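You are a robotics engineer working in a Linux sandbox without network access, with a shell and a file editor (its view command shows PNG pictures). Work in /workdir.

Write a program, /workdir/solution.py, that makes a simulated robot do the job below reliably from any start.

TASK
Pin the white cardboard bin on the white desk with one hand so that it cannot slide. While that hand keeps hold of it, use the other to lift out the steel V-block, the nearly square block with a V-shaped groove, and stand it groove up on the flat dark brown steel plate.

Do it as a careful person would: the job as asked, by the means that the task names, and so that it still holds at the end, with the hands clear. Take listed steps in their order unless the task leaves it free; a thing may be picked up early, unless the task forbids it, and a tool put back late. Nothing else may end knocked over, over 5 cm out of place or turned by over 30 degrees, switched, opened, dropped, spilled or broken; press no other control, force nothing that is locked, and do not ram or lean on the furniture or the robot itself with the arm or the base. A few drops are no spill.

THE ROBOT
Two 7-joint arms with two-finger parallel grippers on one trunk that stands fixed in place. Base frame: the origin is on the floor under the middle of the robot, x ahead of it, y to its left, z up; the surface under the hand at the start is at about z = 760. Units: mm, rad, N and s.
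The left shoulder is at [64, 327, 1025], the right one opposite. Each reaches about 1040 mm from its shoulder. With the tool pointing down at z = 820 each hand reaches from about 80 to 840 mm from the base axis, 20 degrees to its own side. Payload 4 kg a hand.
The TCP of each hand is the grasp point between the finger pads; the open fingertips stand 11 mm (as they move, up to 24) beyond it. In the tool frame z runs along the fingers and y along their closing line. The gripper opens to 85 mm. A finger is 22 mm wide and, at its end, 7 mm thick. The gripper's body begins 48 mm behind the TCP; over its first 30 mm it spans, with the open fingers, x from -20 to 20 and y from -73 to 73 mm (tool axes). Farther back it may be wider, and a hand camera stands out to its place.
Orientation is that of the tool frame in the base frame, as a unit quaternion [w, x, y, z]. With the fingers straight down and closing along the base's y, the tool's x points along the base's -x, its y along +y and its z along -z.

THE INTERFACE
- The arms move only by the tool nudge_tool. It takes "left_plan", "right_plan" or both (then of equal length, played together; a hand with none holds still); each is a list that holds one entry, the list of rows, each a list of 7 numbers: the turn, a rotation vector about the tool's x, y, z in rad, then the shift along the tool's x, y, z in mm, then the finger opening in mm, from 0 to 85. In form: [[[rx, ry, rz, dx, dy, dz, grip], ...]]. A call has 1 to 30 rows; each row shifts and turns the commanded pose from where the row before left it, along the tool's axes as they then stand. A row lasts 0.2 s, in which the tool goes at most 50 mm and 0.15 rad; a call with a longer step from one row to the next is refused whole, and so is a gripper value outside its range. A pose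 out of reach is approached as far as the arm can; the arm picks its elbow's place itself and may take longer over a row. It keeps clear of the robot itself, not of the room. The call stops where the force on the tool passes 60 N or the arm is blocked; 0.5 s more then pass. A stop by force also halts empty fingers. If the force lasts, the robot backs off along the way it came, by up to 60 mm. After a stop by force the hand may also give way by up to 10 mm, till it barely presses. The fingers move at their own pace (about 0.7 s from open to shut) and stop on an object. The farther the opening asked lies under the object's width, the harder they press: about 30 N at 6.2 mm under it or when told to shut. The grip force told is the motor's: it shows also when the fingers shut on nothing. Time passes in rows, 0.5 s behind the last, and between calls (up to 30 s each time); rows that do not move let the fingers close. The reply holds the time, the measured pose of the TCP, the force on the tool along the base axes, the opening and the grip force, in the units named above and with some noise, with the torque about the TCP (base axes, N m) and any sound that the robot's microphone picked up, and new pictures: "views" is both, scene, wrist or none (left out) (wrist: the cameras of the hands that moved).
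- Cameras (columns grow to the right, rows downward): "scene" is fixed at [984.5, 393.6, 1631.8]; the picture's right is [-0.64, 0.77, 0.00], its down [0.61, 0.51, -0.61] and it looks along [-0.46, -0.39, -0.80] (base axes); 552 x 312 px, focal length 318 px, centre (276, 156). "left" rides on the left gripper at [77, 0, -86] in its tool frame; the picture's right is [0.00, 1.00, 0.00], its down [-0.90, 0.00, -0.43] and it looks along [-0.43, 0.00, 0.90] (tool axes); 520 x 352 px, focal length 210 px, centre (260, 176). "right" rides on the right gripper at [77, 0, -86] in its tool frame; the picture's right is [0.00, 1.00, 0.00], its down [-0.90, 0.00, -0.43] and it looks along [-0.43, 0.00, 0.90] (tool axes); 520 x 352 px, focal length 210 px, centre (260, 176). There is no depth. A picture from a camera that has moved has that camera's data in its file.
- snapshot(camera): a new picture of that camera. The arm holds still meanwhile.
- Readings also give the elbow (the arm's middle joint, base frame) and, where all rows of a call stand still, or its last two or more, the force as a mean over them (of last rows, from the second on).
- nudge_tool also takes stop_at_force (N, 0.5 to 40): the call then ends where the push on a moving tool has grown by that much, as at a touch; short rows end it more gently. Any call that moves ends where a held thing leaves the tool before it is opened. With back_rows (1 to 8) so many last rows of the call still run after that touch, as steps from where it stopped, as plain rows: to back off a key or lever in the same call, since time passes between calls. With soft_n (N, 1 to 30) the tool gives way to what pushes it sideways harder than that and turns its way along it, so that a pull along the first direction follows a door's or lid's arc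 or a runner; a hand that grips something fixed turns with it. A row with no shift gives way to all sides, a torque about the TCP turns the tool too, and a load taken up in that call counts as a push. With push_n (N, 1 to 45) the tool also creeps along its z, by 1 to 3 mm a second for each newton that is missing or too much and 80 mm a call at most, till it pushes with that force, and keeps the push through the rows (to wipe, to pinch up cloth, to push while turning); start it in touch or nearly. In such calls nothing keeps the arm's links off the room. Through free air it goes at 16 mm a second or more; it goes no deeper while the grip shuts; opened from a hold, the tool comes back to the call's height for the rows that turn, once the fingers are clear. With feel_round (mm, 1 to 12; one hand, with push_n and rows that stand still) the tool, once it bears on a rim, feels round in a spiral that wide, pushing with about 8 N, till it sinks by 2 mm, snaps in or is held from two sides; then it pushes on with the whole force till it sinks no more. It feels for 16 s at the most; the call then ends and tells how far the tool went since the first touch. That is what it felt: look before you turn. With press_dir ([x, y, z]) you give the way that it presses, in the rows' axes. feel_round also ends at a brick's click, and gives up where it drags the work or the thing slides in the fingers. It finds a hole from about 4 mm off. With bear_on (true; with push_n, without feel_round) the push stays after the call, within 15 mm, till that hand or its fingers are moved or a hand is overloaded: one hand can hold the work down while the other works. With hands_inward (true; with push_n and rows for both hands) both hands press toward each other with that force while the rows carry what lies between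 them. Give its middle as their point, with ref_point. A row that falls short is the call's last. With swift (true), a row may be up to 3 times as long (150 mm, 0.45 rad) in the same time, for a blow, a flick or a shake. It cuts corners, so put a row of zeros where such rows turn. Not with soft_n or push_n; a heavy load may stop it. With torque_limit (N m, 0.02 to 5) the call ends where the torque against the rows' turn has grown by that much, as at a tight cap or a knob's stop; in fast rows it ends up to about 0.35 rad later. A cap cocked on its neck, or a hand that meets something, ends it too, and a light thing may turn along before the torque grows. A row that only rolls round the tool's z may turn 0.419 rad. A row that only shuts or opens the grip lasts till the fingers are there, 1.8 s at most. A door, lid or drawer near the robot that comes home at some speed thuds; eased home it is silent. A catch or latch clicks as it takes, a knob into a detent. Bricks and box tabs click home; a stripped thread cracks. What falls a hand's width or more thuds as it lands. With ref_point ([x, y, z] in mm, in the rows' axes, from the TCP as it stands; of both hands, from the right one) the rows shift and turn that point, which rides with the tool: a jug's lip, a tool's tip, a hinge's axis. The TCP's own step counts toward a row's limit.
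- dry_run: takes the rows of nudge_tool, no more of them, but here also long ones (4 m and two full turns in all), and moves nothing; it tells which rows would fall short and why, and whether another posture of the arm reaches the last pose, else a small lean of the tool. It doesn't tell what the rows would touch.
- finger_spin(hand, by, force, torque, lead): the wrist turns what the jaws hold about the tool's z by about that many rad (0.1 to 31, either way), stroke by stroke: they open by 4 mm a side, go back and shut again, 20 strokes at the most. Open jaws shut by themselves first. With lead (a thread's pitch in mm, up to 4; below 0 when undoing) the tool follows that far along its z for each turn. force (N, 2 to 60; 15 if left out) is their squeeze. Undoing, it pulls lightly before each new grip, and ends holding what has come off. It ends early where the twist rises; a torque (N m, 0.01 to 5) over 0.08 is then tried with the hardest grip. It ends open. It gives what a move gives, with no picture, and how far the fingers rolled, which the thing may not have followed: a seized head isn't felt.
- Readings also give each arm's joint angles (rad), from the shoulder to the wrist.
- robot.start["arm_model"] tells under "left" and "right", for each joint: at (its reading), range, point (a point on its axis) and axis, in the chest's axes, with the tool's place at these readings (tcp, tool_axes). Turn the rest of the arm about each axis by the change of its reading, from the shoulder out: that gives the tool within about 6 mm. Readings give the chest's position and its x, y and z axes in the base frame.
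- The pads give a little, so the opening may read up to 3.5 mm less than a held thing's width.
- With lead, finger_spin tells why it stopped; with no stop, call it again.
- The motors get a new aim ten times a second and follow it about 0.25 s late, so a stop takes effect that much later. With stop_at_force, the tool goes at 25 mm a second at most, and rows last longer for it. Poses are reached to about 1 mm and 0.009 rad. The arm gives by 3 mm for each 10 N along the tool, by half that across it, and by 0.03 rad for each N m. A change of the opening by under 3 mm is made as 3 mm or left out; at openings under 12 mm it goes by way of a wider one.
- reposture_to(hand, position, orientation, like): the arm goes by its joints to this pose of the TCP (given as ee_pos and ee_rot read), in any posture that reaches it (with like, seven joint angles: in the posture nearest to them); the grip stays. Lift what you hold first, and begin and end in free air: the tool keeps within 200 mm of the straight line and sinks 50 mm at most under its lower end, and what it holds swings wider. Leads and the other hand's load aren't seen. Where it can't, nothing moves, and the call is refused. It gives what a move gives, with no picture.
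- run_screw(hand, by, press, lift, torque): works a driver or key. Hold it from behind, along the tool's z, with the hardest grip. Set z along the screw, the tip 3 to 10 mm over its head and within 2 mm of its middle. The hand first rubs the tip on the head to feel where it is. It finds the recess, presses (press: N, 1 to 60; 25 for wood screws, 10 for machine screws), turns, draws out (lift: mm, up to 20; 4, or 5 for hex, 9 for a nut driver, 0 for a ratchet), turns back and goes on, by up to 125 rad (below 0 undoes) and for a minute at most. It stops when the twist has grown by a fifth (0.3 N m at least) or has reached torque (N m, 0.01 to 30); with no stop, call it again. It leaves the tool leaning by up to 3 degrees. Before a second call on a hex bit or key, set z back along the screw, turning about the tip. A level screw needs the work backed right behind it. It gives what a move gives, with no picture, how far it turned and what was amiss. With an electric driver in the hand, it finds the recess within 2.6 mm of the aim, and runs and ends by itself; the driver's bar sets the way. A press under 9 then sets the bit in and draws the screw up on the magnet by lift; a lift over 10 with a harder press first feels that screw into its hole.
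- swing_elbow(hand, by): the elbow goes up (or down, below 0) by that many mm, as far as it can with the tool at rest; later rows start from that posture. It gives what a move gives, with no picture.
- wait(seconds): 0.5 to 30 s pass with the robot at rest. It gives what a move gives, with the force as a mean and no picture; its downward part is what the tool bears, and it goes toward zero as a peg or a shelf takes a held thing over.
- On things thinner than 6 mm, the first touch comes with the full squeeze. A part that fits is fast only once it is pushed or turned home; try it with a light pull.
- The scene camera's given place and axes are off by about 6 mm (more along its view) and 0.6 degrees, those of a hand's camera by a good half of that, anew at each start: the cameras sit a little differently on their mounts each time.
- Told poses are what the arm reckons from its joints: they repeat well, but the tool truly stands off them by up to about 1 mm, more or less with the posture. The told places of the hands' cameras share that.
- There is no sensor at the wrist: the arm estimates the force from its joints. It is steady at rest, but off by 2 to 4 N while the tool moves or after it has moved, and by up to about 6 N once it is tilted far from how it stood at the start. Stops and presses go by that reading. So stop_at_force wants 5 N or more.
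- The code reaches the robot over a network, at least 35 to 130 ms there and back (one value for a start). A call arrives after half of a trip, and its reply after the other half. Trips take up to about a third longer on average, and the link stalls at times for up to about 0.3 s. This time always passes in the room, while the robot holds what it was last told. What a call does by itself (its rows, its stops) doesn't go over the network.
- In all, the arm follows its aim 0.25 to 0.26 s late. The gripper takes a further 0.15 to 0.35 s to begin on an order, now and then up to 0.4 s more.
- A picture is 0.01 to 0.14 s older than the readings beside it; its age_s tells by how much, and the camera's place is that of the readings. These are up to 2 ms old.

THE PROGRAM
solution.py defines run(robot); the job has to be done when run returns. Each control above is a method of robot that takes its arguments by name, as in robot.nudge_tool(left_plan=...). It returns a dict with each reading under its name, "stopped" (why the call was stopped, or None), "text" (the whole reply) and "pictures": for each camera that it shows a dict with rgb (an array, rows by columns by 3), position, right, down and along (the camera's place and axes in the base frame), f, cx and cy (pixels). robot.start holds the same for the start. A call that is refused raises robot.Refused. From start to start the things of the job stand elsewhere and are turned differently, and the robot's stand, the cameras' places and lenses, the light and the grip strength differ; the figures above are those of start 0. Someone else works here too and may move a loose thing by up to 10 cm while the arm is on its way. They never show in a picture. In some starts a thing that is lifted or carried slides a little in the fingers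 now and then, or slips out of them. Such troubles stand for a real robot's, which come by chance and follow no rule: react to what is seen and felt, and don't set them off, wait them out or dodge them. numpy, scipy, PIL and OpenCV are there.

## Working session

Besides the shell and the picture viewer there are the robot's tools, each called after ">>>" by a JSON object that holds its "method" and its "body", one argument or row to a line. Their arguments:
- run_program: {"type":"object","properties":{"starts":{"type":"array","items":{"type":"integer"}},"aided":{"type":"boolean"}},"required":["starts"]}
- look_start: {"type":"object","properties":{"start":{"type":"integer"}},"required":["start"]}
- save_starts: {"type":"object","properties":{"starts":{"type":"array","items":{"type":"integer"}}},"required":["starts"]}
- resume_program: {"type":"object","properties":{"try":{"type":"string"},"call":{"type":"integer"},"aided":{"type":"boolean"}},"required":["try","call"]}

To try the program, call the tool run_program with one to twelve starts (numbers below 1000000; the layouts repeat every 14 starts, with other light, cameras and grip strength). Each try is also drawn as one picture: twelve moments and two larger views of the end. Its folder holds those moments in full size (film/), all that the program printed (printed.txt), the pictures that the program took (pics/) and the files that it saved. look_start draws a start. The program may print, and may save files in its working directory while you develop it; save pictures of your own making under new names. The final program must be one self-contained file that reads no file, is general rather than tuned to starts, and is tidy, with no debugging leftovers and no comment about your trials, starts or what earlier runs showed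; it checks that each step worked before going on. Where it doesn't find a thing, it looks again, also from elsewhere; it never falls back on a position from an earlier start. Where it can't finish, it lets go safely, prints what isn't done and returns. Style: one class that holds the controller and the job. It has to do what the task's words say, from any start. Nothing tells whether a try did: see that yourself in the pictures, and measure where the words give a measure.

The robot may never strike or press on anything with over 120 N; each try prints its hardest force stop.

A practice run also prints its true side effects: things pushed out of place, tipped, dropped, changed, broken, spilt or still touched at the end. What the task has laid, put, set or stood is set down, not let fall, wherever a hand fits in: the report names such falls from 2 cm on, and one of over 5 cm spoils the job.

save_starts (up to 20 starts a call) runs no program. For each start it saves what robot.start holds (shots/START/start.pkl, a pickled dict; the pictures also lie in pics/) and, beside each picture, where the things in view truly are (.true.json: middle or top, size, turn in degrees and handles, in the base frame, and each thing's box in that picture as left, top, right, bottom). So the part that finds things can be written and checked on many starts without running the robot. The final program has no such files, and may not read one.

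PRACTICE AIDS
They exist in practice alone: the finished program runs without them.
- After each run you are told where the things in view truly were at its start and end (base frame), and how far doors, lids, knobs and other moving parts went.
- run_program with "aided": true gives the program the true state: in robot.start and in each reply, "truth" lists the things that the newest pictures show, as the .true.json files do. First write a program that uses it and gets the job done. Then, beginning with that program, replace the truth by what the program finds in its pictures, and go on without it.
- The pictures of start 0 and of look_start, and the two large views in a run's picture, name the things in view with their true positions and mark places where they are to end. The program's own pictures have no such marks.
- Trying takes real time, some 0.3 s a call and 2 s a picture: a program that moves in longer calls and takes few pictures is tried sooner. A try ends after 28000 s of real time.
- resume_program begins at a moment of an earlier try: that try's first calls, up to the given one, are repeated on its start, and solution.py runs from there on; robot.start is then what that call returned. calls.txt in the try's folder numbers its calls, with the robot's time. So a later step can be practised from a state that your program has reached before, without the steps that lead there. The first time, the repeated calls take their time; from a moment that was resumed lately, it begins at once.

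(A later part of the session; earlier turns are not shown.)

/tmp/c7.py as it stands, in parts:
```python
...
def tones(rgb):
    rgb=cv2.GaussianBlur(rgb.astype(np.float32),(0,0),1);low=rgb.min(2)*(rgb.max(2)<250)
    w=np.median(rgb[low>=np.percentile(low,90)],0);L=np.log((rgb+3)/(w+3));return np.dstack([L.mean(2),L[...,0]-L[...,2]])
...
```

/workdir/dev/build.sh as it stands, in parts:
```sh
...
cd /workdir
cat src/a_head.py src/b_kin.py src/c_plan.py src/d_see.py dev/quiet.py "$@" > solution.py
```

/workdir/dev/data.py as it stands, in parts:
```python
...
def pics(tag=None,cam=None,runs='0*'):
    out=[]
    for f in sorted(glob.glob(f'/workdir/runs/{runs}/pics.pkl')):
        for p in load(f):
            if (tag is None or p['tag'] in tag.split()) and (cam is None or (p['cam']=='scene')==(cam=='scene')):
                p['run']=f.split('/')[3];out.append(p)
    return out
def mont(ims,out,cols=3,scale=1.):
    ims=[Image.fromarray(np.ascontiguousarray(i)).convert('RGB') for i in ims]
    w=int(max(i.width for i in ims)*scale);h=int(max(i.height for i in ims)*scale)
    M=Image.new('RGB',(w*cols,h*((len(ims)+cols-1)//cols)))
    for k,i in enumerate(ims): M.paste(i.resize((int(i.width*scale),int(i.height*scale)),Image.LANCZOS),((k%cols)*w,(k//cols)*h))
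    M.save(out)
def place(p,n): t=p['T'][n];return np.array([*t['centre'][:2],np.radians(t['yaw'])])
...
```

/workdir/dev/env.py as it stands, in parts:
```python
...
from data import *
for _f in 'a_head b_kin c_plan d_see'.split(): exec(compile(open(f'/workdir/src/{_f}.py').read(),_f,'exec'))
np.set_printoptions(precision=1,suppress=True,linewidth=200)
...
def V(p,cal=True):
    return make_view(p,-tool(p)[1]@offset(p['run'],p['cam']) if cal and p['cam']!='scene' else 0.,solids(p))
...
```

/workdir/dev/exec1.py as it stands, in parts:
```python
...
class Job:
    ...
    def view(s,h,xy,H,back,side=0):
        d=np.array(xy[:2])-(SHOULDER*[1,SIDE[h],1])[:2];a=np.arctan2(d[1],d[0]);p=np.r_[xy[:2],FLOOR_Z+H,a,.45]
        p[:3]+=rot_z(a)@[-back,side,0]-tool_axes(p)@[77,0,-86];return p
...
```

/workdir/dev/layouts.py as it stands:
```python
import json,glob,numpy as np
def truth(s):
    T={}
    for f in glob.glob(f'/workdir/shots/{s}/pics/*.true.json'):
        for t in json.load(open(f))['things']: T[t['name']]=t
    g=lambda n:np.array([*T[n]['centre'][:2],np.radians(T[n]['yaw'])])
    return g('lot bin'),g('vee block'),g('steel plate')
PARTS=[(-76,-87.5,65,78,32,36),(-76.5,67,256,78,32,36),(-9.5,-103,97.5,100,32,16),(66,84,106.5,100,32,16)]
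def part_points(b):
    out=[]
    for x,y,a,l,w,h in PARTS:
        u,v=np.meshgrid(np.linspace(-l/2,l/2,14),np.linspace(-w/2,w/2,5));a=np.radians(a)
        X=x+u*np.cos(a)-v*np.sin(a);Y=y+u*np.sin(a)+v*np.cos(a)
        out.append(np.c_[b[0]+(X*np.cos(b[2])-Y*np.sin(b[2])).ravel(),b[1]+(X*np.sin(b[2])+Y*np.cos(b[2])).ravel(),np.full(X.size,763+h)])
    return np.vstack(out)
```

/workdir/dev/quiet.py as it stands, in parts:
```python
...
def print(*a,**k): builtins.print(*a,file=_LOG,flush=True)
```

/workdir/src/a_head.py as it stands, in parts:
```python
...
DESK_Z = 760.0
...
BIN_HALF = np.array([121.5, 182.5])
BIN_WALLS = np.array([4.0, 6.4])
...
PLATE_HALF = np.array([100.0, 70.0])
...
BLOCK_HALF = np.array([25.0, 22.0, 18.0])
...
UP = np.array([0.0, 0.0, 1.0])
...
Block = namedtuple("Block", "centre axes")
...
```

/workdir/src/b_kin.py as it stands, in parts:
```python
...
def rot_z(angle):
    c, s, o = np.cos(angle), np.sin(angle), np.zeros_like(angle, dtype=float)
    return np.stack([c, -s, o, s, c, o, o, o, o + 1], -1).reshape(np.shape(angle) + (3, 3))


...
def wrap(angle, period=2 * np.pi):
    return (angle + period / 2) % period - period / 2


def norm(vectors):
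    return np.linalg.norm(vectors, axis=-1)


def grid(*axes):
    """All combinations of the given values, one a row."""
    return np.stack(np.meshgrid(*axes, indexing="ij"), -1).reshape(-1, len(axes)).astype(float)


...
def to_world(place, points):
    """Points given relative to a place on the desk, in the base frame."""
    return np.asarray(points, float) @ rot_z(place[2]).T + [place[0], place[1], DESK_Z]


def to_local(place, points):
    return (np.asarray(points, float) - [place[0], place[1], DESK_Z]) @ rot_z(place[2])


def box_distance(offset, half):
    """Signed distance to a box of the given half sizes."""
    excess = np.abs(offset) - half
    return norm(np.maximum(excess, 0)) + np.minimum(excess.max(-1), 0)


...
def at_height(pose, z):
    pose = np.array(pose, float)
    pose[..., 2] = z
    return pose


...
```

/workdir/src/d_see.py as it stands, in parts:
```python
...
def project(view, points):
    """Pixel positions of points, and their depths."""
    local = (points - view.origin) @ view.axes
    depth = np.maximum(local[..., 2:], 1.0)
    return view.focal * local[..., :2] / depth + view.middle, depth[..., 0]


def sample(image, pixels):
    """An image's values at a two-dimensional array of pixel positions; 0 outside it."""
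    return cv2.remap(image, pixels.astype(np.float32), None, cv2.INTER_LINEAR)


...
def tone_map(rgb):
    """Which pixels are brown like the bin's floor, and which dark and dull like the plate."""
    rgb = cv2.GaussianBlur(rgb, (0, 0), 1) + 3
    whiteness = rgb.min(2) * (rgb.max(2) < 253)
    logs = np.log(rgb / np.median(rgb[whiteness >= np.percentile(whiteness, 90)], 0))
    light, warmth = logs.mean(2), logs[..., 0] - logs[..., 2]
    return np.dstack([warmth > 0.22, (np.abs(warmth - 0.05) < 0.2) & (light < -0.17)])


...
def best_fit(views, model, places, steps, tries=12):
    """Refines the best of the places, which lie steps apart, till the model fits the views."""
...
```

>>> {"method": "run_program", "body": {
  "starts": [0,1,2,3,4,5,6,7,8,9,10,11],
  "aided": true
}}

```text
start 0: the program ran to its end; ended at 38 s after 16 calls; force stops 0; side effects: none; picture: runs/013_start0/film.png
truly, at the start (base frame, mm): lot bin middle [771.0, 147.0, 805.0], turned 95.0 degrees; vee block middle [829.0, 206.0, 781.0], turned 29.0 degrees; steel plate middle [413.0, -201.0, 763.0], turned 107.0 degrees; shop towel middle [466.0, -416.0, 764.0], its own corners [[347.0, -334.0, 761.0], [346.0, -341.0, 762.0], [353.0, -340.0, 764.0], [358.0, -336.0, 765.0]], 27% lying open; chuck jaw middle [711.0, 65.0, 781.0], turned -9.0 degrees
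truly, at the end (base frame, mm): lot bin middle [771.0, 147.0, 805.0], turned 95.0 degrees; vee block middle [829.0, 206.0, 781.0], turned 29.0 degrees; steel plate middle [413.0, -201.0, 763.0], turned 107.0 degrees; shop towel middle [466.0, -416.0, 764.0], its own corners [[347.0, -334.0, 761.0], [346.0, -341.0, 762.0], [353.0, -340.0, 764.0], [358.0, -336.0, 765.0]], 27% lying open; strap clamp middle [682.0, 205.0, 771.0], turned -158.0 degrees; chuck jaw middle [711.0, 65.0, 781.0], turned -9.0 degrees

start 1: the program ran to its end; ended at 39 s after 16 calls; force stops 0; side effects: none; picture: runs/013_start1/film.png
truly, at the start (base frame, mm): lot bin middle [698.0, 69.0, 805.0], turned -13.0 degrees; vee block middle [737.0, -5.0, 781.0], turned -80.0 degrees; steel plate middle [723.0, -259.0, 763.0], turned -6.0 degrees; chuck jaw middle [639.0, 151.0, 781.0], turned -117.0 degrees; chuck jaw middle [604.0, 1.0, 781.0], turned 52.0 degrees; strap clamp middle [665.0, -29.0, 771.0], turned 84.0 degrees; strap clamp middle [781.0, 135.0, 771.0], turned 93.0 degrees; shop towel middle [766.0, -466.0, 764.0], its own corners [[647.0, -384.0, 761.0], [646.0, -391.0, 762.0], [653.0, -390.0, 764.0], [658.0, -386.0, 765.0]], 27% lying open
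truly, at the end (base frame, mm): lot bin middle [698.0, 69.0, 805.0], turned -13.0 degrees; vee block middle [737.0, -5.0, 781.0], turned -80.0 degrees; steel plate middle [723.0, -259.0, 763.0], turned -6.0 degrees; shop towel middle [766.0, -466.0, 764.0], its own corners [[647.0, -384.0, 761.0], [646.0, -391.0, 762.0], [653.0, -390.0, 764.0], [658.0, -386.0, 765.0]], 27% lying open; strap clamp middle [665.0, -29.0, 771.0], turned 84.0 degrees; chuck jaw middle [604.0, 1.0, 781.0], turned 52.0 degrees; chuck jaw middle [639.0, 151.0, 781.0], turned -117.0 degrees; strap clamp middle [781.0, 135.0, 771.0], turned 93.0 degrees

start 2: the program ran to its end; ended at 35 s after 16 calls; force stops 0; side effects: none; picture: runs/013_start2/film.png
truly, at the start (base frame, mm): lot bin middle [751.0, 289.0, 805.0], turned 51.0 degrees; vee block middle [834.0, 292.0, 781.0], turned -15.0 degrees; steel plate middle [843.0, -150.0, 763.0], turned -148.0 degrees; chuck jaw middle [651.0, 271.0, 781.0], turned -53.0 degrees; strap clamp middle [727.0, 393.0, 771.0], turned 158.0 degrees
truly, at the end (base frame, mm): lot bin middle [751.0, 289.0, 805.0], turned 51.0 degrees; vee block middle [834.0, 292.0, 781.0], turned -15.0 degrees; steel plate middle [843.0, -150.0, 763.0], turned -148.0 degrees; shop towel middle [766.0, -366.0, 764.0], its own corners [[647.0, -284.0, 761.0], [646.0, -291.0, 762.0], [653.0, -290.0, 764.0], [658.0, -286.0, 765.0]], 27% lying open; chuck jaw middle [651.0, 271.0, 781.0], turned -53.0 degrees; strap clamp middle [727.0, 393.0, 771.0], turned 158.0 degrees; chuck jaw middle [772.0, 175.0, 781.0], turned 116.0 degrees; strap clamp middle [825.0, 217.0, 771.0], turned 148.0 degrees

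start 3: the program ran to its end; ended at 38 s after 16 calls; force stops 0; side effects: none; picture: runs/013_start3/film.png
truly, at the start (base frame, mm): lot bin middle [794.0, 258.0, 805.0], turned -142.0 degrees; vee block middle [713.0, 273.0, 781.0], turned 152.0 degrees; steel plate middle [772.0, -282.0, 763.0], turned 50.0 degrees; strap clamp middle [738.0, 345.0, 771.0], turned -44.0 degrees; chuck jaw middle [799.0, 374.0, 781.0], turned -77.0 degrees; shop towel middle [516.0, -366.0, 764.0], its own corners [[397.0, -284.0, 761.0], [396.0, -291.0, 762.0], [403.0, -290.0, 764.0], [408.0, -286.0, 765.0]], 27% lying open; strap clamp middle [794.0, 151.0, 771.0], turned -35.0 degrees
truly, at the end (base frame, mm): lot bin middle [794.0, 258.0, 805.0], turned -142.0 degrees; vee block middle [713.0, 273.0, 781.0], turned 152.0 degrees; steel plate middle [772.0, -282.0, 763.0], turned 50.0 degrees; shop towel middle [516.0, -366.0, 764.0], its own corners [[397.0, -284.0, 761.0], [396.0, -291.0, 762.0], [403.0, -290.0, 764.0], [408.0, -286.0, 765.0]], 27% lying open; strap clamp middle [738.0, 345.0, 771.0], turned -44.0 degrees; chuck jaw middle [799.0, 374.0, 781.0], turned -77.0 degrees; strap clamp middle [794.0, 151.0, 771.0], turned -35.0 degrees

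start 4: the program ran to its end; ended at 36 s after 16 calls; force stops 0; side effects: none; picture: runs/013_start4/film.png
truly, at the start (base frame, mm): lot bin middle [681.0, 333.0, 805.0], turned 105.0 degrees; vee block middle [728.0, 401.0, 781.0], turned 38.0 degrees; steel plate middle [603.0, -70.0, 763.0], turned 25.0 degrees; strap clamp middle [583.0, 375.0, 771.0], turned -149.0 degrees; chuck jaw middle [636.0, 242.0, 781.0], turned 1.0 degrees
truly, at the end (base frame, mm): lot bin middle [681.0, 333.0, 805.0], turned 105.0 degrees; vee block middle [728.0, 401.0, 781.0], turned 38.0 degrees; steel plate middle [603.0, -70.0, 763.0], turned 25.0 degrees; strap clamp middle [583.0, 375.0, 771.0], turned -149.0 degrees; chuck jaw middle [636.0, 242.0, 781.0], turned 1.0 degrees; strap clamp middle [783.0, 349.0, 771.0], turned -158.0 degrees; chuck jaw middle [785.0, 282.0, 781.0], turned 170.0 degrees; shop towel middle [716.0, -366.0, 764.0], its own corners [[597.0, -284.0, 761.0], [596.0, -291.0, 762.0], [603.0, -290.0, 764.0], [608.0, -286.0, 765.0]], 27% lying open

start 5: the program ran to its end; ended at 38 s after 16 calls; force stops 0; side effects: none; picture: runs/013_start5/film.png
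truly, at the start (base frame, mm): lot bin middle [684.0, 247.0, 805.0], turned -69.0 degrees; vee block middle [645.0, 174.0, 781.0], turned -135.0 degrees; steel plate middle [791.0, -195.0, 763.0], turned 126.0 degrees; chuck jaw middle [575.0, 286.0, 781.0], turned -4.0 degrees; strap clamp middle [585.0, 219.0, 771.0], turned 28.0 degrees
truly, at the end (base frame, mm): lot bin middle [684.0, 247.0, 805.0], turned -69.0 degrees; vee block middle [645.0, 174.0, 781.0], turned -135.0 degrees; steel plate middle [791.0, -195.0, 763.0], turned 126.0 degrees; shop towel middle [716.0, -415.0, 764.0], its own corners [[597.0, -334.0, 761.0], [596.0, -341.0, 762.0], [603.0, -340.0, 764.0], [608.0, -336.0, 765.0]], 27% lying open; chuck jaw middle [575.0, 286.0, 781.0], turned -4.0 degrees; strap clamp middle [585.0, 219.0, 771.0], turned 28.0 degrees; chuck jaw middle [718.0, 343.0, 781.0], turned -173.0 degrees; strap clamp middle [786.0, 216.0, 771.0], turned 38.0 degrees

start 6: the program ran to its end; ended at 40 s after 16 calls; force stops 0; side effects: none; picture: runs/013_start6/film.png
truly, at the start (base frame, mm): lot bin middle [835.0, 110.0, 805.0], turned 101.0 degrees; vee block middle [886.0, 175.0, 781.0], turned 35.0 degrees; steel plate middle [787.0, -164.0, 763.0], turned 85.0 degrees; strap clamp middle [740.0, 158.0, 771.0], turned -152.0 degrees
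truly, at the end (base frame, mm): lot bin middle [835.0, 110.0, 805.0], turned 101.0 degrees; vee block middle [886.0, 175.0, 781.0], turned 35.0 degrees; steel plate middle [787.0, -164.0, 763.0], turned 85.0 degrees; chuck jaw middle [784.0, 22.0, 781.0], turned -3.0 degrees; shop towel middle [766.0, -416.0, 764.0], its own corners [[647.0, -334.0, 761.0], [646.0, -341.0, 762.0], [653.0, -340.0, 764.0], [658.0, -336.0, 765.0]], 27% lying open; chuck jaw middle [936.0, 52.0, 781.0], turned 166.0 degrees; strap clamp middle [740.0, 158.0, 771.0], turned -152.0 degrees; strap clamp middle [938.0, 120.0, 771.0], turned -162.0 degrees

start 7: the program ran to its end; ended at 40 s after 16 calls; force stops 0; side effects: none; picture: runs/013_start7/film.png
truly, at the start (base frame, mm): lot bin middle [879.0, 71.0, 805.0], turned -46.0 degrees; vee block middle [871.0, -12.0, 781.0], turned -113.0 degrees; steel plate middle [789.0, -287.0, 763.0], turned 5.0 degrees
truly, at the end (base frame, mm): lot bin middle [879.0, 71.0, 805.0], turned -46.0 degrees; vee block middle [871.0, -12.0, 781.0], turned -113.0 degrees; steel plate middle [789.0, -287.0, 763.0], turned 5.0 degrees; shop towel middle [766.0, -466.0, 764.0], its own corners [[647.0, -384.0, 761.0], [646.0, -391.0, 762.0], [653.0, -390.0, 764.0], [658.0, -386.0, 765.0]], 27% lying open; strap clamp middle [798.0, 7.0, 771.0], turned 51.0 degrees; chuck jaw middle [763.0, 66.0, 781.0], turned 19.0 degrees

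start 8: the program ran to its end; ended at 39 s after 16 calls; force stops 0; side effects: none; picture: runs/013_start8/film.png
truly, at the start (base frame, mm): lot bin middle [788.0, 234.0, 805.0], turned -10.0 degrees; vee block middle [831.0, 163.0, 781.0], turned -76.0 degrees; steel plate middle [684.0, -125.0, 763.0], turned 131.0 degrees
truly, at the end (base frame, mm): lot bin middle [788.0, 234.0, 805.0], turned -10.0 degrees; vee block middle [831.0, 163.0, 781.0], turned -76.0 degrees; steel plate middle [684.0, -125.0, 763.0], turned 131.0 degrees; shop towel middle [766.0, -366.0, 764.0], its own corners [[647.0, -284.0, 761.0], [646.0, -291.0, 762.0], [653.0, -290.0, 764.0], [658.0, -286.0, 765.0]], 27% lying open; chuck jaw middle [724.0, 313.0, 781.0], turned -114.0 degrees; chuck jaw middle [698.0, 161.0, 781.0], turned 55.0 degrees; strap clamp middle [761.0, 134.0, 771.0], turned 87.0 degrees; strap clamp middle [868.0, 305.0, 771.0], turned 97.0 degrees

start 9: the program ran to its end; ended at 41 s after 16 calls; force stops 0; side effects: none; picture: runs/013_start9/film.png
truly, at the start (base frame, mm): lot bin middle [907.0, 170.0, 805.0], turned 99.0 degrees; vee block middle [960.0, 233.0, 781.0], turned 33.0 degrees; steel plate middle [689.0, -91.0, 763.0], turned -166.0 degrees
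truly, at the end (base frame, mm): lot bin middle [907.0, 170.0, 805.0], turned 99.0 degrees; vee block middle [960.0, 233.0, 781.0], turned 33.0 degrees; steel plate middle [689.0, -91.0, 763.0], turned -166.0 degrees; chuck jaw middle [853.0, 84.0, 781.0], turned -5.0 degrees; shop towel middle [766.0, -416.0, 764.0], its own corners [[647.0, -334.0, 761.0], [646.0, -341.0, 762.0], [653.0, -340.0, 764.0], [658.0, -336.0, 765.0]], 27% lying open; strap clamp middle [814.0, 222.0, 771.0], turned -154.0 degrees

start 10: the program ran to its end; ended at 38 s after 16 calls; force stops 0; side effects: none; picture: runs/013_start10/film.png
truly, at the start (base frame, mm): lot bin middle [746.0, 174.0, 805.0], turned -10.0 degrees; vee block middle [788.0, 102.0, 781.0], turned -77.0 degrees; steel plate middle [856.0, -160.0, 763.0], turned 98.0 degrees; chuck jaw middle [656.0, 101.0, 781.0], turned 55.0 degrees; chuck jaw middle [683.0, 253.0, 781.0], turned -115.0 degrees
truly, at the end (base frame, mm): lot bin middle [746.0, 174.0, 805.0], turned -10.0 degrees; vee block middle [788.0, 102.0, 781.0], turned -77.0 degrees; steel plate middle [856.0, -160.0, 763.0], turned 98.0 degrees; shop towel middle [816.0, -366.0, 764.0], its own corners [[697.0, -284.0, 761.0], [696.0, -291.0, 762.0], [703.0, -290.0, 764.0], [708.0, -286.0, 765.0]], 27% lying open; strap clamp middle [718.0, 75.0, 771.0], turned 87.0 degrees; chuck jaw middle [683.0, 253.0, 781.0], turned -115.0 degrees; chuck jaw middle [656.0, 101.0, 781.0], turned 55.0 degrees; strap clamp middle [826.0, 244.0, 771.0], turned 96.0 degrees

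start 11: the program ran to its end; ended at 35 s after 16 calls; force stops 0; side effects: none; picture: runs/013_start11/film.png
truly, at the start (base frame, mm): lot bin middle [594.0, 183.0, 805.0], turned 152.0 degrees; vee block middle [575.0, 264.0, 781.0], turned 86.0 degrees; steel plate middle [765.0, -227.0, 763.0], turned 165.0 degrees; strap clamp middle [497.0, 140.0, 771.0], turned -101.0 degrees; strap clamp middle [651.0, 269.0, 771.0], turned -110.0 degrees; chuck jaw middle [631.0, 88.0, 781.0], turned 48.0 degrees; chuck jaw middle [702.0, 225.0, 781.0], turned -143.0 degrees
truly, at the end (base frame, mm): lot bin middle [594.0, 183.0, 805.0], turned 152.0 degrees; vee block middle [575.0, 264.0, 781.0], turned 86.0 degrees; steel plate middle [765.0, -227.0, 763.0], turned 165.0 degrees; strap clamp middle [651.0, 269.0, 771.0], turned -110.0 degrees; chuck jaw middle [702.0, 225.0, 781.0], turned -143.0 degrees; strap clamp middle [497.0, 140.0, 771.0], turned -101.0 degrees; shop towel middle [466.0, -416.0, 764.0], its own corners [[347.0, -334.0, 761.0], [346.0, -341.0, 762.0], [353.0, -340.0, 764.0], [358.0, -336.0, 765.0]], 27% lying open; chuck jaw middle [631.0, 88.0, 781.0], turned 48.0 degrees
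```

```bash
cd /workdir && cat > /tmp/m2.py <<'E'
exec(open('/workdir/dev/env.py').read())
def tv(p):
    v=V(p);im=p['rgb'].astype(float)*.6;im[...,0]+=100*v.tones[...,0];im[...,2]+=100*v.tones[...,1];im[...,1]+=60*(1-v.tones[...,2]);return im.astype(np.uint8)
ims=[]
for r in('013_start9','013_start0'):
    ps=pics('home bin block plate',None,r);ims+=[tv(p) for p in ps]
mont(ims,'v/a.png',4,.75)
E
python /tmp/m2.py; cat runs/013_start9/log.txt runs/013_start0/log.txt; grep -l "miss\|STOP\|EXC\|differ" runs/013*/log.txt
```

```text
bin [763, 170, 1050, 0, 30]
block [820, 170, 965, 0, 21]
block [820, 310, 965, 0, 21]
block [790, 30, 960, 0, 30]
  miss left [0, 2, 2, 0, 0]
plate [633, -91, 992, 0, 13]
bin [723, 175, 1062, -30, 13]
block [723, 175, 972, -30, 13]
block [668, 40, 978, -30, 7]
block [624, 198, 958, -30, 38]
plate [357, -201, 992, 0, 13]
runs/013_start6/log.txt
runs/013_start9/log.txt
```

View /workdir/v/a.png

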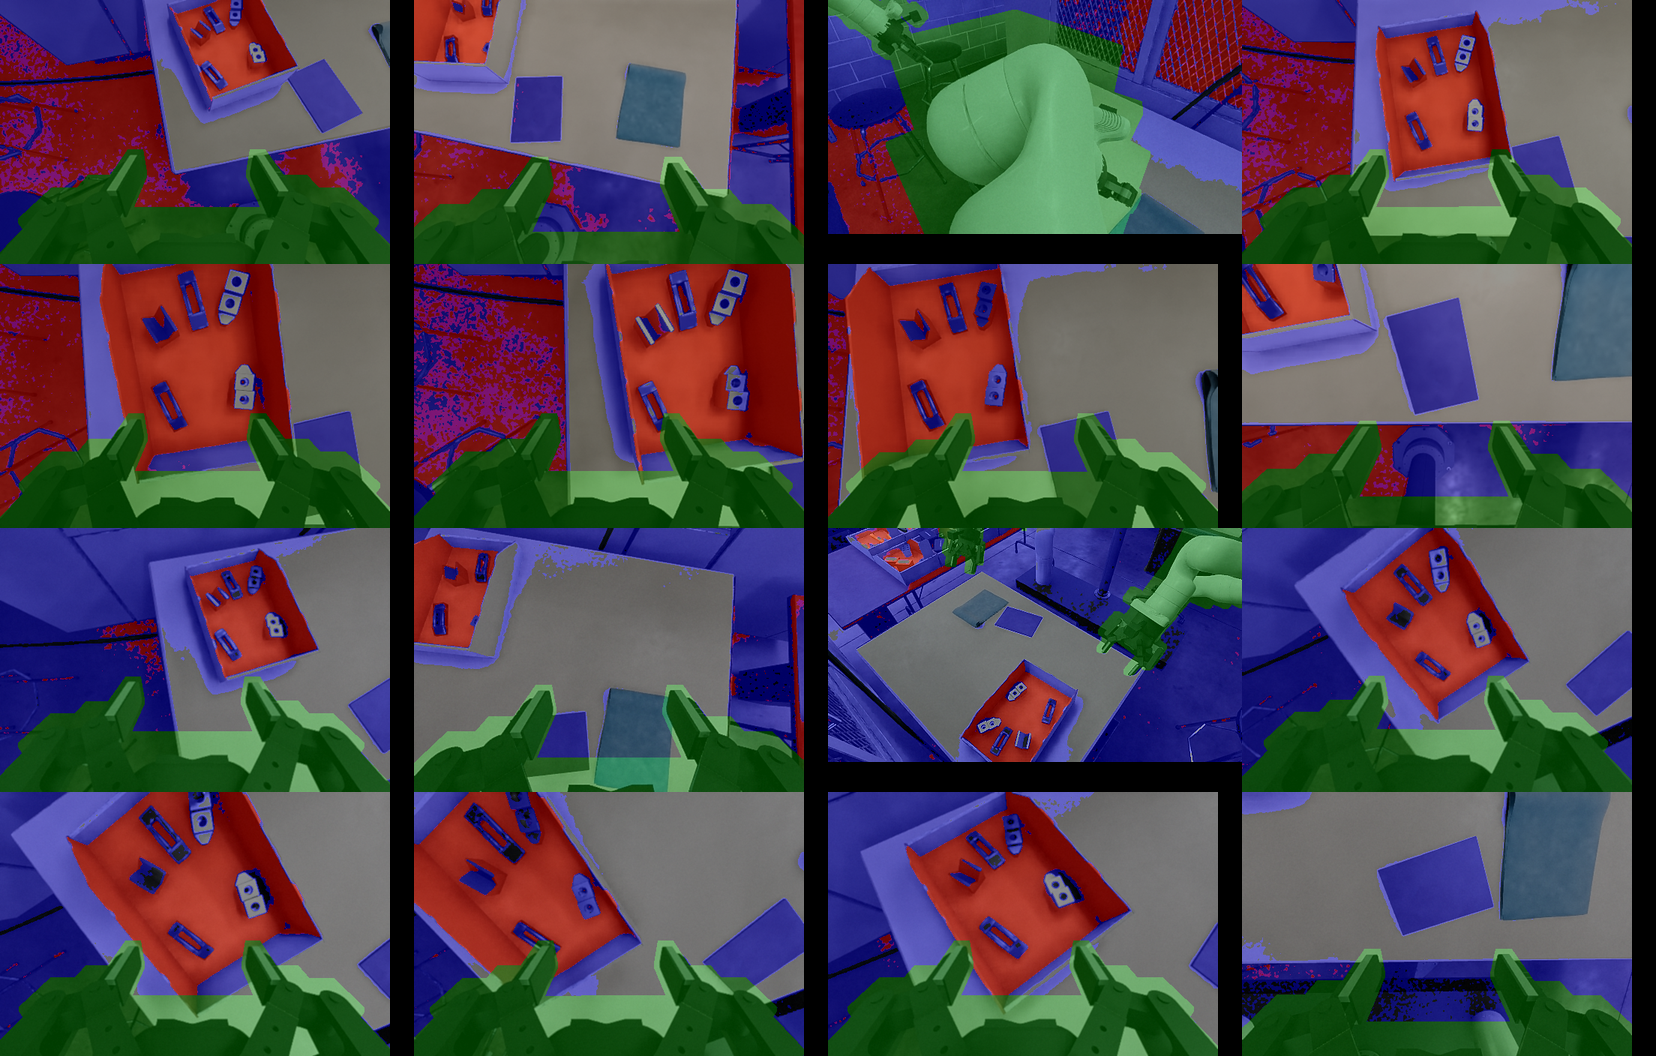

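```bash
cd /workdir && cat > src/e_find.py <<'E'
def tone_shares(views, points):
    """For each row of points, the shares of those in sight that look brown and that look dull."""
    counts = sum(sample(view.tones, project(view, points)[0]) for view in views).sum(1)
    return counts[:, :2] / np.maximum(counts[:, 2:], 1)


def spread(spots, yaws):
    """Places [x, y, z, yaw] for each spot with each yaw."""
    return np.c_[np.repeat(spots, len(yaws), 0), np.tile(yaws, len(spots))]


def spots_around(middle, reach, step):
    offsets = grid(*[np.arange(-reach, reach + 1, step)] * 2, [0])
    return offsets[norm(offsets) <= reach] + [middle[0], middle[1], DESK_Z]


def locate(thing, views, spots, step):
    """The best fit of bin or plate at spots that lie step apart, or None if none has its tone."""
    model, half, tone, period = thing
    patch = spots_around([0, 0], 0.8 * half.min(), 0.2 * half.min()) * [1, 1, 0]
    spots = spots[tone_shares(views, spots[:, None] + patch)[:, tone] > 0.5]
    if len(spots) == 0:
        return None
    turn = step / norm(half)
    return best_fit(views, model(2 * step), spread(spots, np.arange(0, period, turn)),
                    np.array([step, step, 0, turn]))


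E
sed -i "s/'a_head b_kin c_plan d_see'/'a_head b_kin c_plan d_see e_find'/" dev/env.py
cat > /tmp/r1.py <<'E'
exec(open('/workdir/dev/env.py').read())
BIN=(bin_model,BIN_HALF,0,2*np.pi);PLATE=(plate_model,PLATE_HALF,1,np.pi)
def err(f,t,per): return 'None' if f is None else '%4.0f %4.0f %4.0f° e%4.0f s%.2f'%(*(f.place[:2]-t[:2]),np.degrees(wrap(f.place[3]-t[2],per)),f.evidence,f.share)
for run in sorted({p['run'] for p in pics(runs='013*')}):
    L=pics('start home',None,run);vs=[V(p) for p in L];out=[]
    for n,th,tag in(('lot bin',BIN,'bin'),('steel plate',PLATE,'plate')):
        t=time.time();f=locate(th,vs,grid(np.arange(250,1101,18),np.arange(-540,541,18),[DESK_Z]),18);T=place(L[0],n)
        out.append(err(f,T,th[3])+' %.1fs'%(time.time()-t));t=time.time()
        f=locate(th,[V(p) for p in pics(tag,None,run)],spots_around(T+[20,10,0],120,10),10)
        out.append(err(f,T,th[3])+' %.1fs'%(time.time()-t))
    print(run[9:].ljust(2),*out,sep=' | ')
E
python /tmp/r1.py
```

```text
0  |    2    6    0° e1353 s0.44 1.0s |   -1    3    0° e 444 s0.46 1.1s |   -2   12    0° e 414 s0.43 0.3s |    1    2    1° e 376 s0.85 0.1s
1  |    3   -2   -0° e1019 s0.39 1.0s |    1   -2   -0° e 433 s0.45 1.0s |    1   -3    0° e 772 s0.51 0.4s |    1   -2    0° e 311 s0.75 0.1s
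10 |   -0    0   -0° e 476 s0.34 5.2s |    1    2   -0° e 430 s0.45 1.1s |   -2   -3   -0° e 768 s0.54 0.2s | None 0.0s
11 |   -0   -0    1° e 769 s0.37 1.1s |   -0    1    1° e 696 s0.55 1.0s |   -6   -0   -1° e 835 s0.53 0.4s |   -0    1    0° e 226 s0.63 0.1s
2  |   -5    7   -0° e 899 s0.38 3.3s |   -1    1    0° e 414 s0.45 1.1s |   -3    2    0° e1198 s0.65 0.3s |    0    2   -0° e 379 s0.85 0.1s
3  |   13    1    1° e 557 s0.36 2.2s |    3   -0    0° e 841 s0.61 1.1s |    1    1   -0° e 717 s0.55 0.2s |    1    0   -0° e 417 s0.90 0.1s
4  |   -0    6    0° e 214 s0.32 2.2s |    1    2   -0° e 427 s0.46 1.1s |   -1    1    0° e 921 s0.55 0.3s |   -0    1    0° e 389 s0.86 0.1s
5  |   -1   -0    0° e 822 s0.39 1.2s |    0    0    0° e 493 s0.48 1.0s |   -2    0    0° e 857 s0.56 0.4s |   -1   -2   -0° e 416 s0.90 0.1s
6  |   -2    7    0° e 763 s0.38 0.9s |   -2    1    0° e 462 s0.47 1.0s |   -3    7   -1° e 747 s0.52 0.3s |   -0    1   -0° e 333 s0.78 0.1s
7  |    3    2   -1° e 415 s0.35 1.1s |    4    1   -0° e 769 s0.62 1.0s |   -1    0   -0° e 477 s0.45 0.4s |   -1   -0    1° e 377 s0.85 0.1s
8  |   -1    4    1° e 645 s0.37 1.3s |   -0    1   -0° e 432 s0.45 1.0s |   -1    3   -0° e 423 s0.42 0.3s |    0    2   -1° e 427 s0.92 0.1s
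9  |    2    5    1° e 434 s0.38 3.8s |    2   -1   -0° e 509 s0.49 1.0s |    1    1   -1° e 755 s0.57 0.3s |    1    1   -0° e 325 s0.77 0.1s
```

```bash
cd /workdir && cat > /tmp/m2.py <<'E'
exec(open('/workdir/dev/env.py').read())
def tones(rgb):
    rgb=cv2.GaussianBlur(rgb.astype(np.float32),(0,0),1);low=rgb.min(2)*(rgb.max(2)<250)
    w=np.median(rgb[low>=np.percentile(low,90)],0);L=np.log((rgb+3)/(w+3));return np.dstack([L.mean(2),L[...,0]-L[...,2]]),w
ims=[]
for p in pics('plate',None,'013*'):
    T,w=tones(p['rgb']);u=project(V(p),to_world(place(p,'steel plate'),grid(range(-80,81,20),range(-50,51,20),[6])))[0][None];t=sample(T,u)[0]
    print(p['run'],w,np.percentile(t,[10,50,90],axis=0).T.round(2).tolist());ims.append(p['rgb'])
mont(ims,'v/a.png',4,.5)
E
python /tmp/m2.py
```

```text
013_start0 [206.4 203.7 203.3] [[-1.1, -0.89, -0.72], [0.02, 0.05, 0.08]]
013_start1 [207.3 214.  216.1] [[-1.07, -0.89, -0.75], [-0.0, 0.02, 0.04]]
013_start10 [192.1 210.7 229.8] [[-0.68, -0.49, -0.33], [0.43, 0.47, 0.51]]
013_start11 [170.1 169.9 154.1] [[-1.86, -1.47, -1.18], [0.08, 0.11, 0.16]]
013_start2 [206.8 196.1 183.5] [[-1.04, -0.88, -0.73], [0.14, 0.17, 0.21]]
013_start3 [192.4 190.8 183.3] [[-0.89, -0.75, -0.61], [0.09, 0.11, 0.14]]
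013_start4 [203.7 189.6 179.7] [[-1.01, -0.9, -0.76], [0.13, 0.16, 0.18]]
013_start5 [187.9 189.1 188.5] [[-1.11, -0.94, -0.79], [0.01, 0.03, 0.07]]
013_start6 [208.1 207.6 205.2] [[-0.99, -0.85, -0.74], [0.02, 0.04, 0.07]]
013_start7 [194.9 202.  205.5] [[-1.02, -0.9, -0.77], [-0.01, 0.02, 0.04]]
013_start8 [186.5 185.1 178.2] [[-1.2, -1.03, -0.78], [0.05, 0.08, 0.12]]
013_start9 [240.1 228.9 215.6] [[-1.15, -0.97, -0.78], [0.1, 0.13, 0.16]]
```

View /workdir/v/a.png

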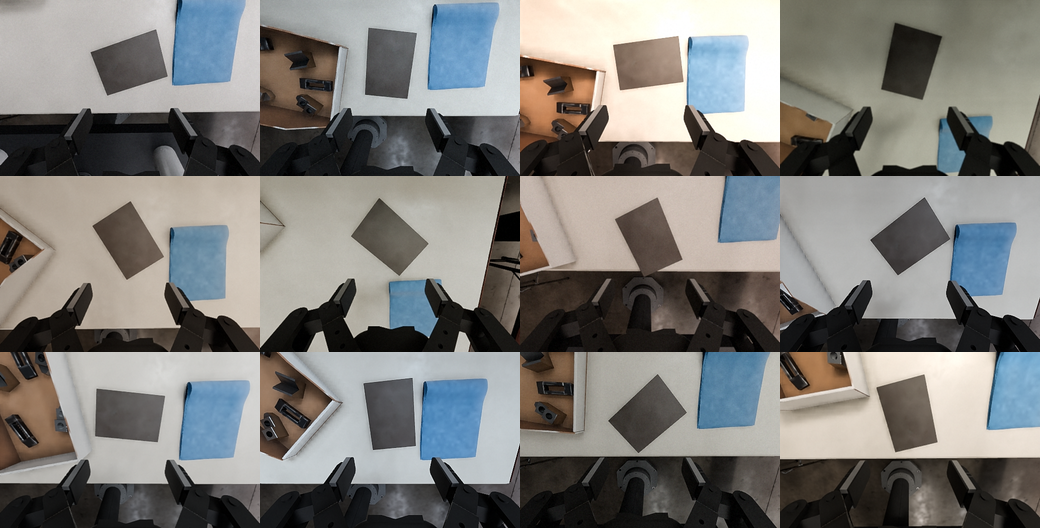

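```bash
cd /workdir && python - <<'E'
def sub(f,a,b,n=1):
    s=open(f).read();assert a in s,(f,a);open(f,'w').write(s.replace(a,b,n))
sub('src/d_see.py','whiteness = rgb.min(2) * (rgb.max(2) < 253)','whiteness = rgb.min(2)')
sub('src/d_see.py','(np.abs(warmth - 0.05) < 0.2)','(np.abs(warmth - 0.1) < 0.35)')
E
cat > /tmp/r2.py <<'E'
exec(open('/workdir/dev/env.py').read())
from layouts import part_points
def measure_parts(views,place):
    xs,ys=(np.arange(-h,h+1,2.) for h in BIN_HALF-BIN_WALLS-2)
    heights=np.arange(3,60,2.)
    scores=[];means=[]
    for z in heights:
        pts=to_world(place,grid(xs,ys,[z])).reshape(len(xs),len(ys),3)
        E=[];F=[]
        for v in views:
            u=project(v,pts)[0];e=sample(cv2.GaussianBlur(v.edges,(0,0),1.),u)
            d=v.axes[0,:2];c=(e[...,0]+1j*e[...,1])*np.exp(-2j*np.arctan2(d[1],d[0]))*2.5
            E.append(c);F.append(e[...,2])
        E=np.array(E);n=np.maximum(np.sum(F,0),2.5)
        scores.append((np.abs(E.sum(0))**2-(np.abs(E)**2).sum(0))/(n*(n-1)))
    S=np.array(scores);best=ndimage.gaussian_filter(S,(0,5,5)).argmax(0)
    s=np.take_along_axis(S,best[None],0)[0]
    return xs,ys,heights[best],s
ims=[]
for run in sorted({p['run'] for p in pics(runs='013*')}):
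    L=pics('bin block',None,run);vs=[V(p) for p in L];T=place(L[0],'lot bin');t=time.time()
    xs,ys,H,s=measure_parts(vs,T)
    im=cv2.applyColorMap((H*255/60).astype(np.uint8),cv2.COLORMAP_JET)[...,::-1]*(s>.1)[...,None];ims.append(im.astype(np.uint8))
print(time.time()-t)
mont(ims,'v/a.png',4,2)
E
python /tmp/r2.py
```

```text
0.1934967041015625
```

View /workdir/v/a.png

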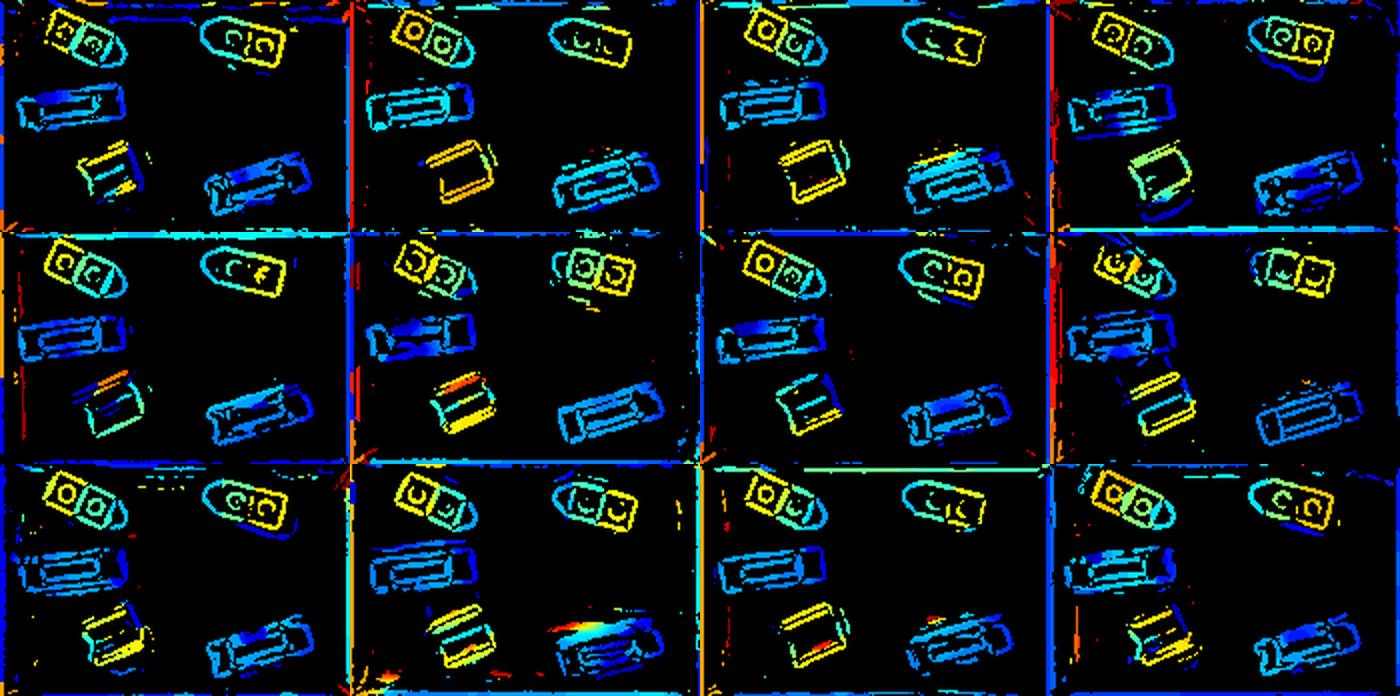

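```bash
cd /workdir && cat >> src/e_find.py <<'E'
def measure_parts(views, place, block):
    """Points on the top edges of the other parts in the bin, at the heights where the views agree."""
    xs, ys = (np.arange(-half, half, 2.0) for half in BIN_HALF - BIN_WALLS - 10)
    heights = np.arange(3.0, 56, 2)
    points = to_world(place, grid(xs, ys, heights)).reshape(len(xs), -1, 3)
    edges, sighted = [], 0
    for view in views:
        seen = sample(cv2.GaussianBlur(view.edges, (0, 0), 1), project(view, points)[0])
        roll = np.arctan2(view.axes[0, 1], view.axes[0, 0])
        edges.append(2.5 * (seen[..., 0] + 1j * seen[..., 1]) * np.exp(-2j * roll))
        sighted += seen[..., 2]
    agreement = np.abs(np.sum(edges, 0)) ** 2 - np.sum(np.abs(edges) ** 2, 0)
    agreement /= np.maximum(sighted * (sighted - 1), 4)
    agreement[box_distance((at_height(points, block.centre[2]) - block.centre) @ block.axes, BLOCK_HALF) < 8] = 0
    agreement = agreement.reshape(len(xs), len(ys), -1)
    support = ndimage.gaussian_filter(agreement, (8, 8, 0))
    found = (support == support.max(2, keepdims=True)) & (support > 0.02) & (agreement > 0.16) & (heights > 6)
    return points.reshape(-1, 3)[found.ravel()][::2] + 3 * UP


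E
cat > /tmp/r2.py <<'E'
exec(open('/workdir/dev/env.py').read())
from layouts import PARTS
ims=[]
for run in sorted({p['run'] for p in pics(runs='013*')}):
    L=pics('bin block',None,run);vs=[V(p) for p in L];T=place(L[0],'lot bin');b=place(L[0],'vee block');t=time.time()
    X=to_local(T,measure_parts(vs,T,Block(np.r_[b[:2],781],rot_z(b[2]))))
    d=np.min([box_distance((X-[x,y,3])@rot_z(np.radians(a)),np.array([l/2,w/2,h])) for x,y,a,l,w,h in PARTS],0)
    print(run,len(X),np.percentile(d,[50,90,99,100]))
    im=np.zeros((243,365,3),np.uint8)
    for x,y,z in X: cv2.circle(im,(int(y+182),int(x+121)),1,cv2.applyColorMap(np.uint8([[z*255/60]]),cv2.COLORMAP_JET)[0,0,::-1].tolist(),-1)
    ims.append(im)
print(time.time()-t)
mont(ims,'v/a.png',4,.8)
E
python /tmp/r2.py
```

```text
013_start0 682 [  1.    3.   63.2 101.7]
013_start1 755 [ 3.  26.  65.7 69.2]
013_start10 808 [ 1.8 38.2 65.4 70. ]
013_start11 679 [  1.2  29.4  68.7 105.1]
013_start2 706 [ 0.4  3.1 57.6 68. ]
013_start3 820 [  1.    4.9 103.4 106.3]
013_start4 687 [  1.    3.3  53.  102.3]
013_start5 638 [ -0.4   2.4  89.4 102.6]
013_start6 742 [ 1.   4.  40.8 81.2]
013_start7 767 [  1.    8.8  97.9 101.4]
013_start8 707 [  1.   45.2  98.  105. ]
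013_start9 753 [ 3.  15.9 70.  95. ]
1.4564743041992188
```

View /workdir/v/a.png

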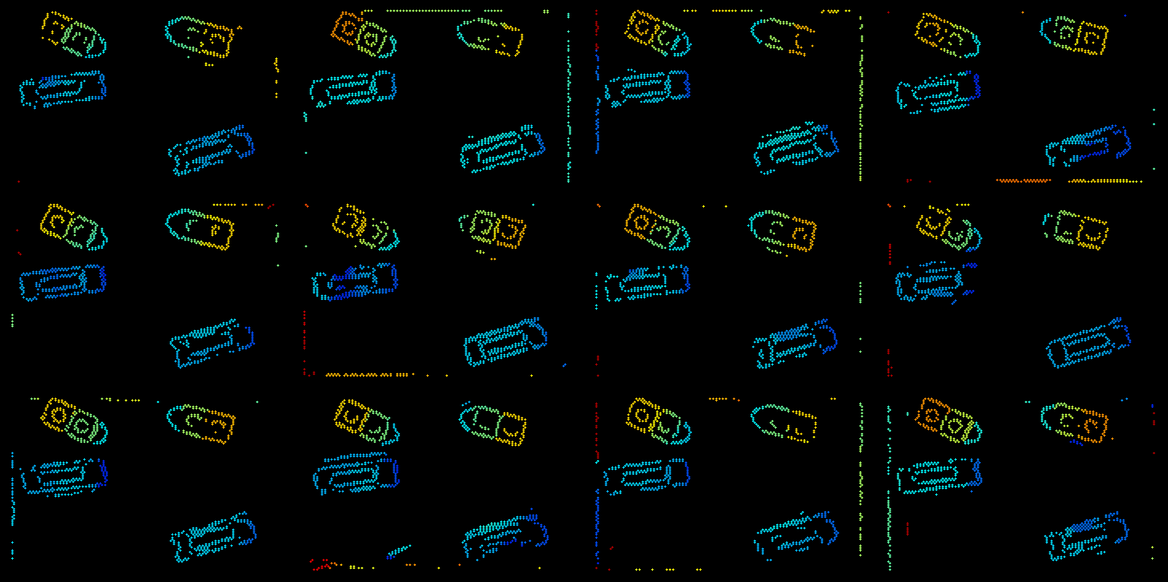

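```bash
cd /workdir && python - <<'E'
def sub(f,a,b,n=1):
    s=open(f).read();assert a in s,(f,a);open(f,'w').write(s.replace(a,b,n))
sub('src/e_find.py','''    return points.reshape(-1, 3)[found.ravel()][::2] + 3 * UP''','''    filled = ndimage.distance_transform_edt(~np.pad(found.any(2), 10)) < 7
    cores = ndimage.distance_transform_edt(filled) > 11
    found &= ndimage.distance_transform_edt(~cores)[10:-10, 10:-10, None] < 8
    return points.reshape(-1, 3)[found.ravel()][::2] + UP''')
E
python /tmp/r2.py
```

```text
013_start0 659 [-1.   2.4  4.6 17.7]
013_start1 664 [ 1.   3.3 12.8 17.2]
013_start10 672 [ 0.4  2.7 12.4 13.7]
013_start11 607 [ 0.2  3.6 25.1 28.2]
013_start2 680 [-0.8  2.6  4.7 24. ]
013_start3 742 [-1.   2.1  5.  19.2]
013_start4 665 [-0.   2.3 12.4 15.7]
013_start5 614 [-1.   2.  10.5 21.6]
013_start6 703 [-1.   2.8 12.  15.7]
013_start7 717 [-1.   3.5 10.8 12.4]
013_start8 570 [-0.9  2.6  5.4 12.7]
013_start9 696 [ 1.   3.6 50.1 74.1]
1.3903000354766846
```

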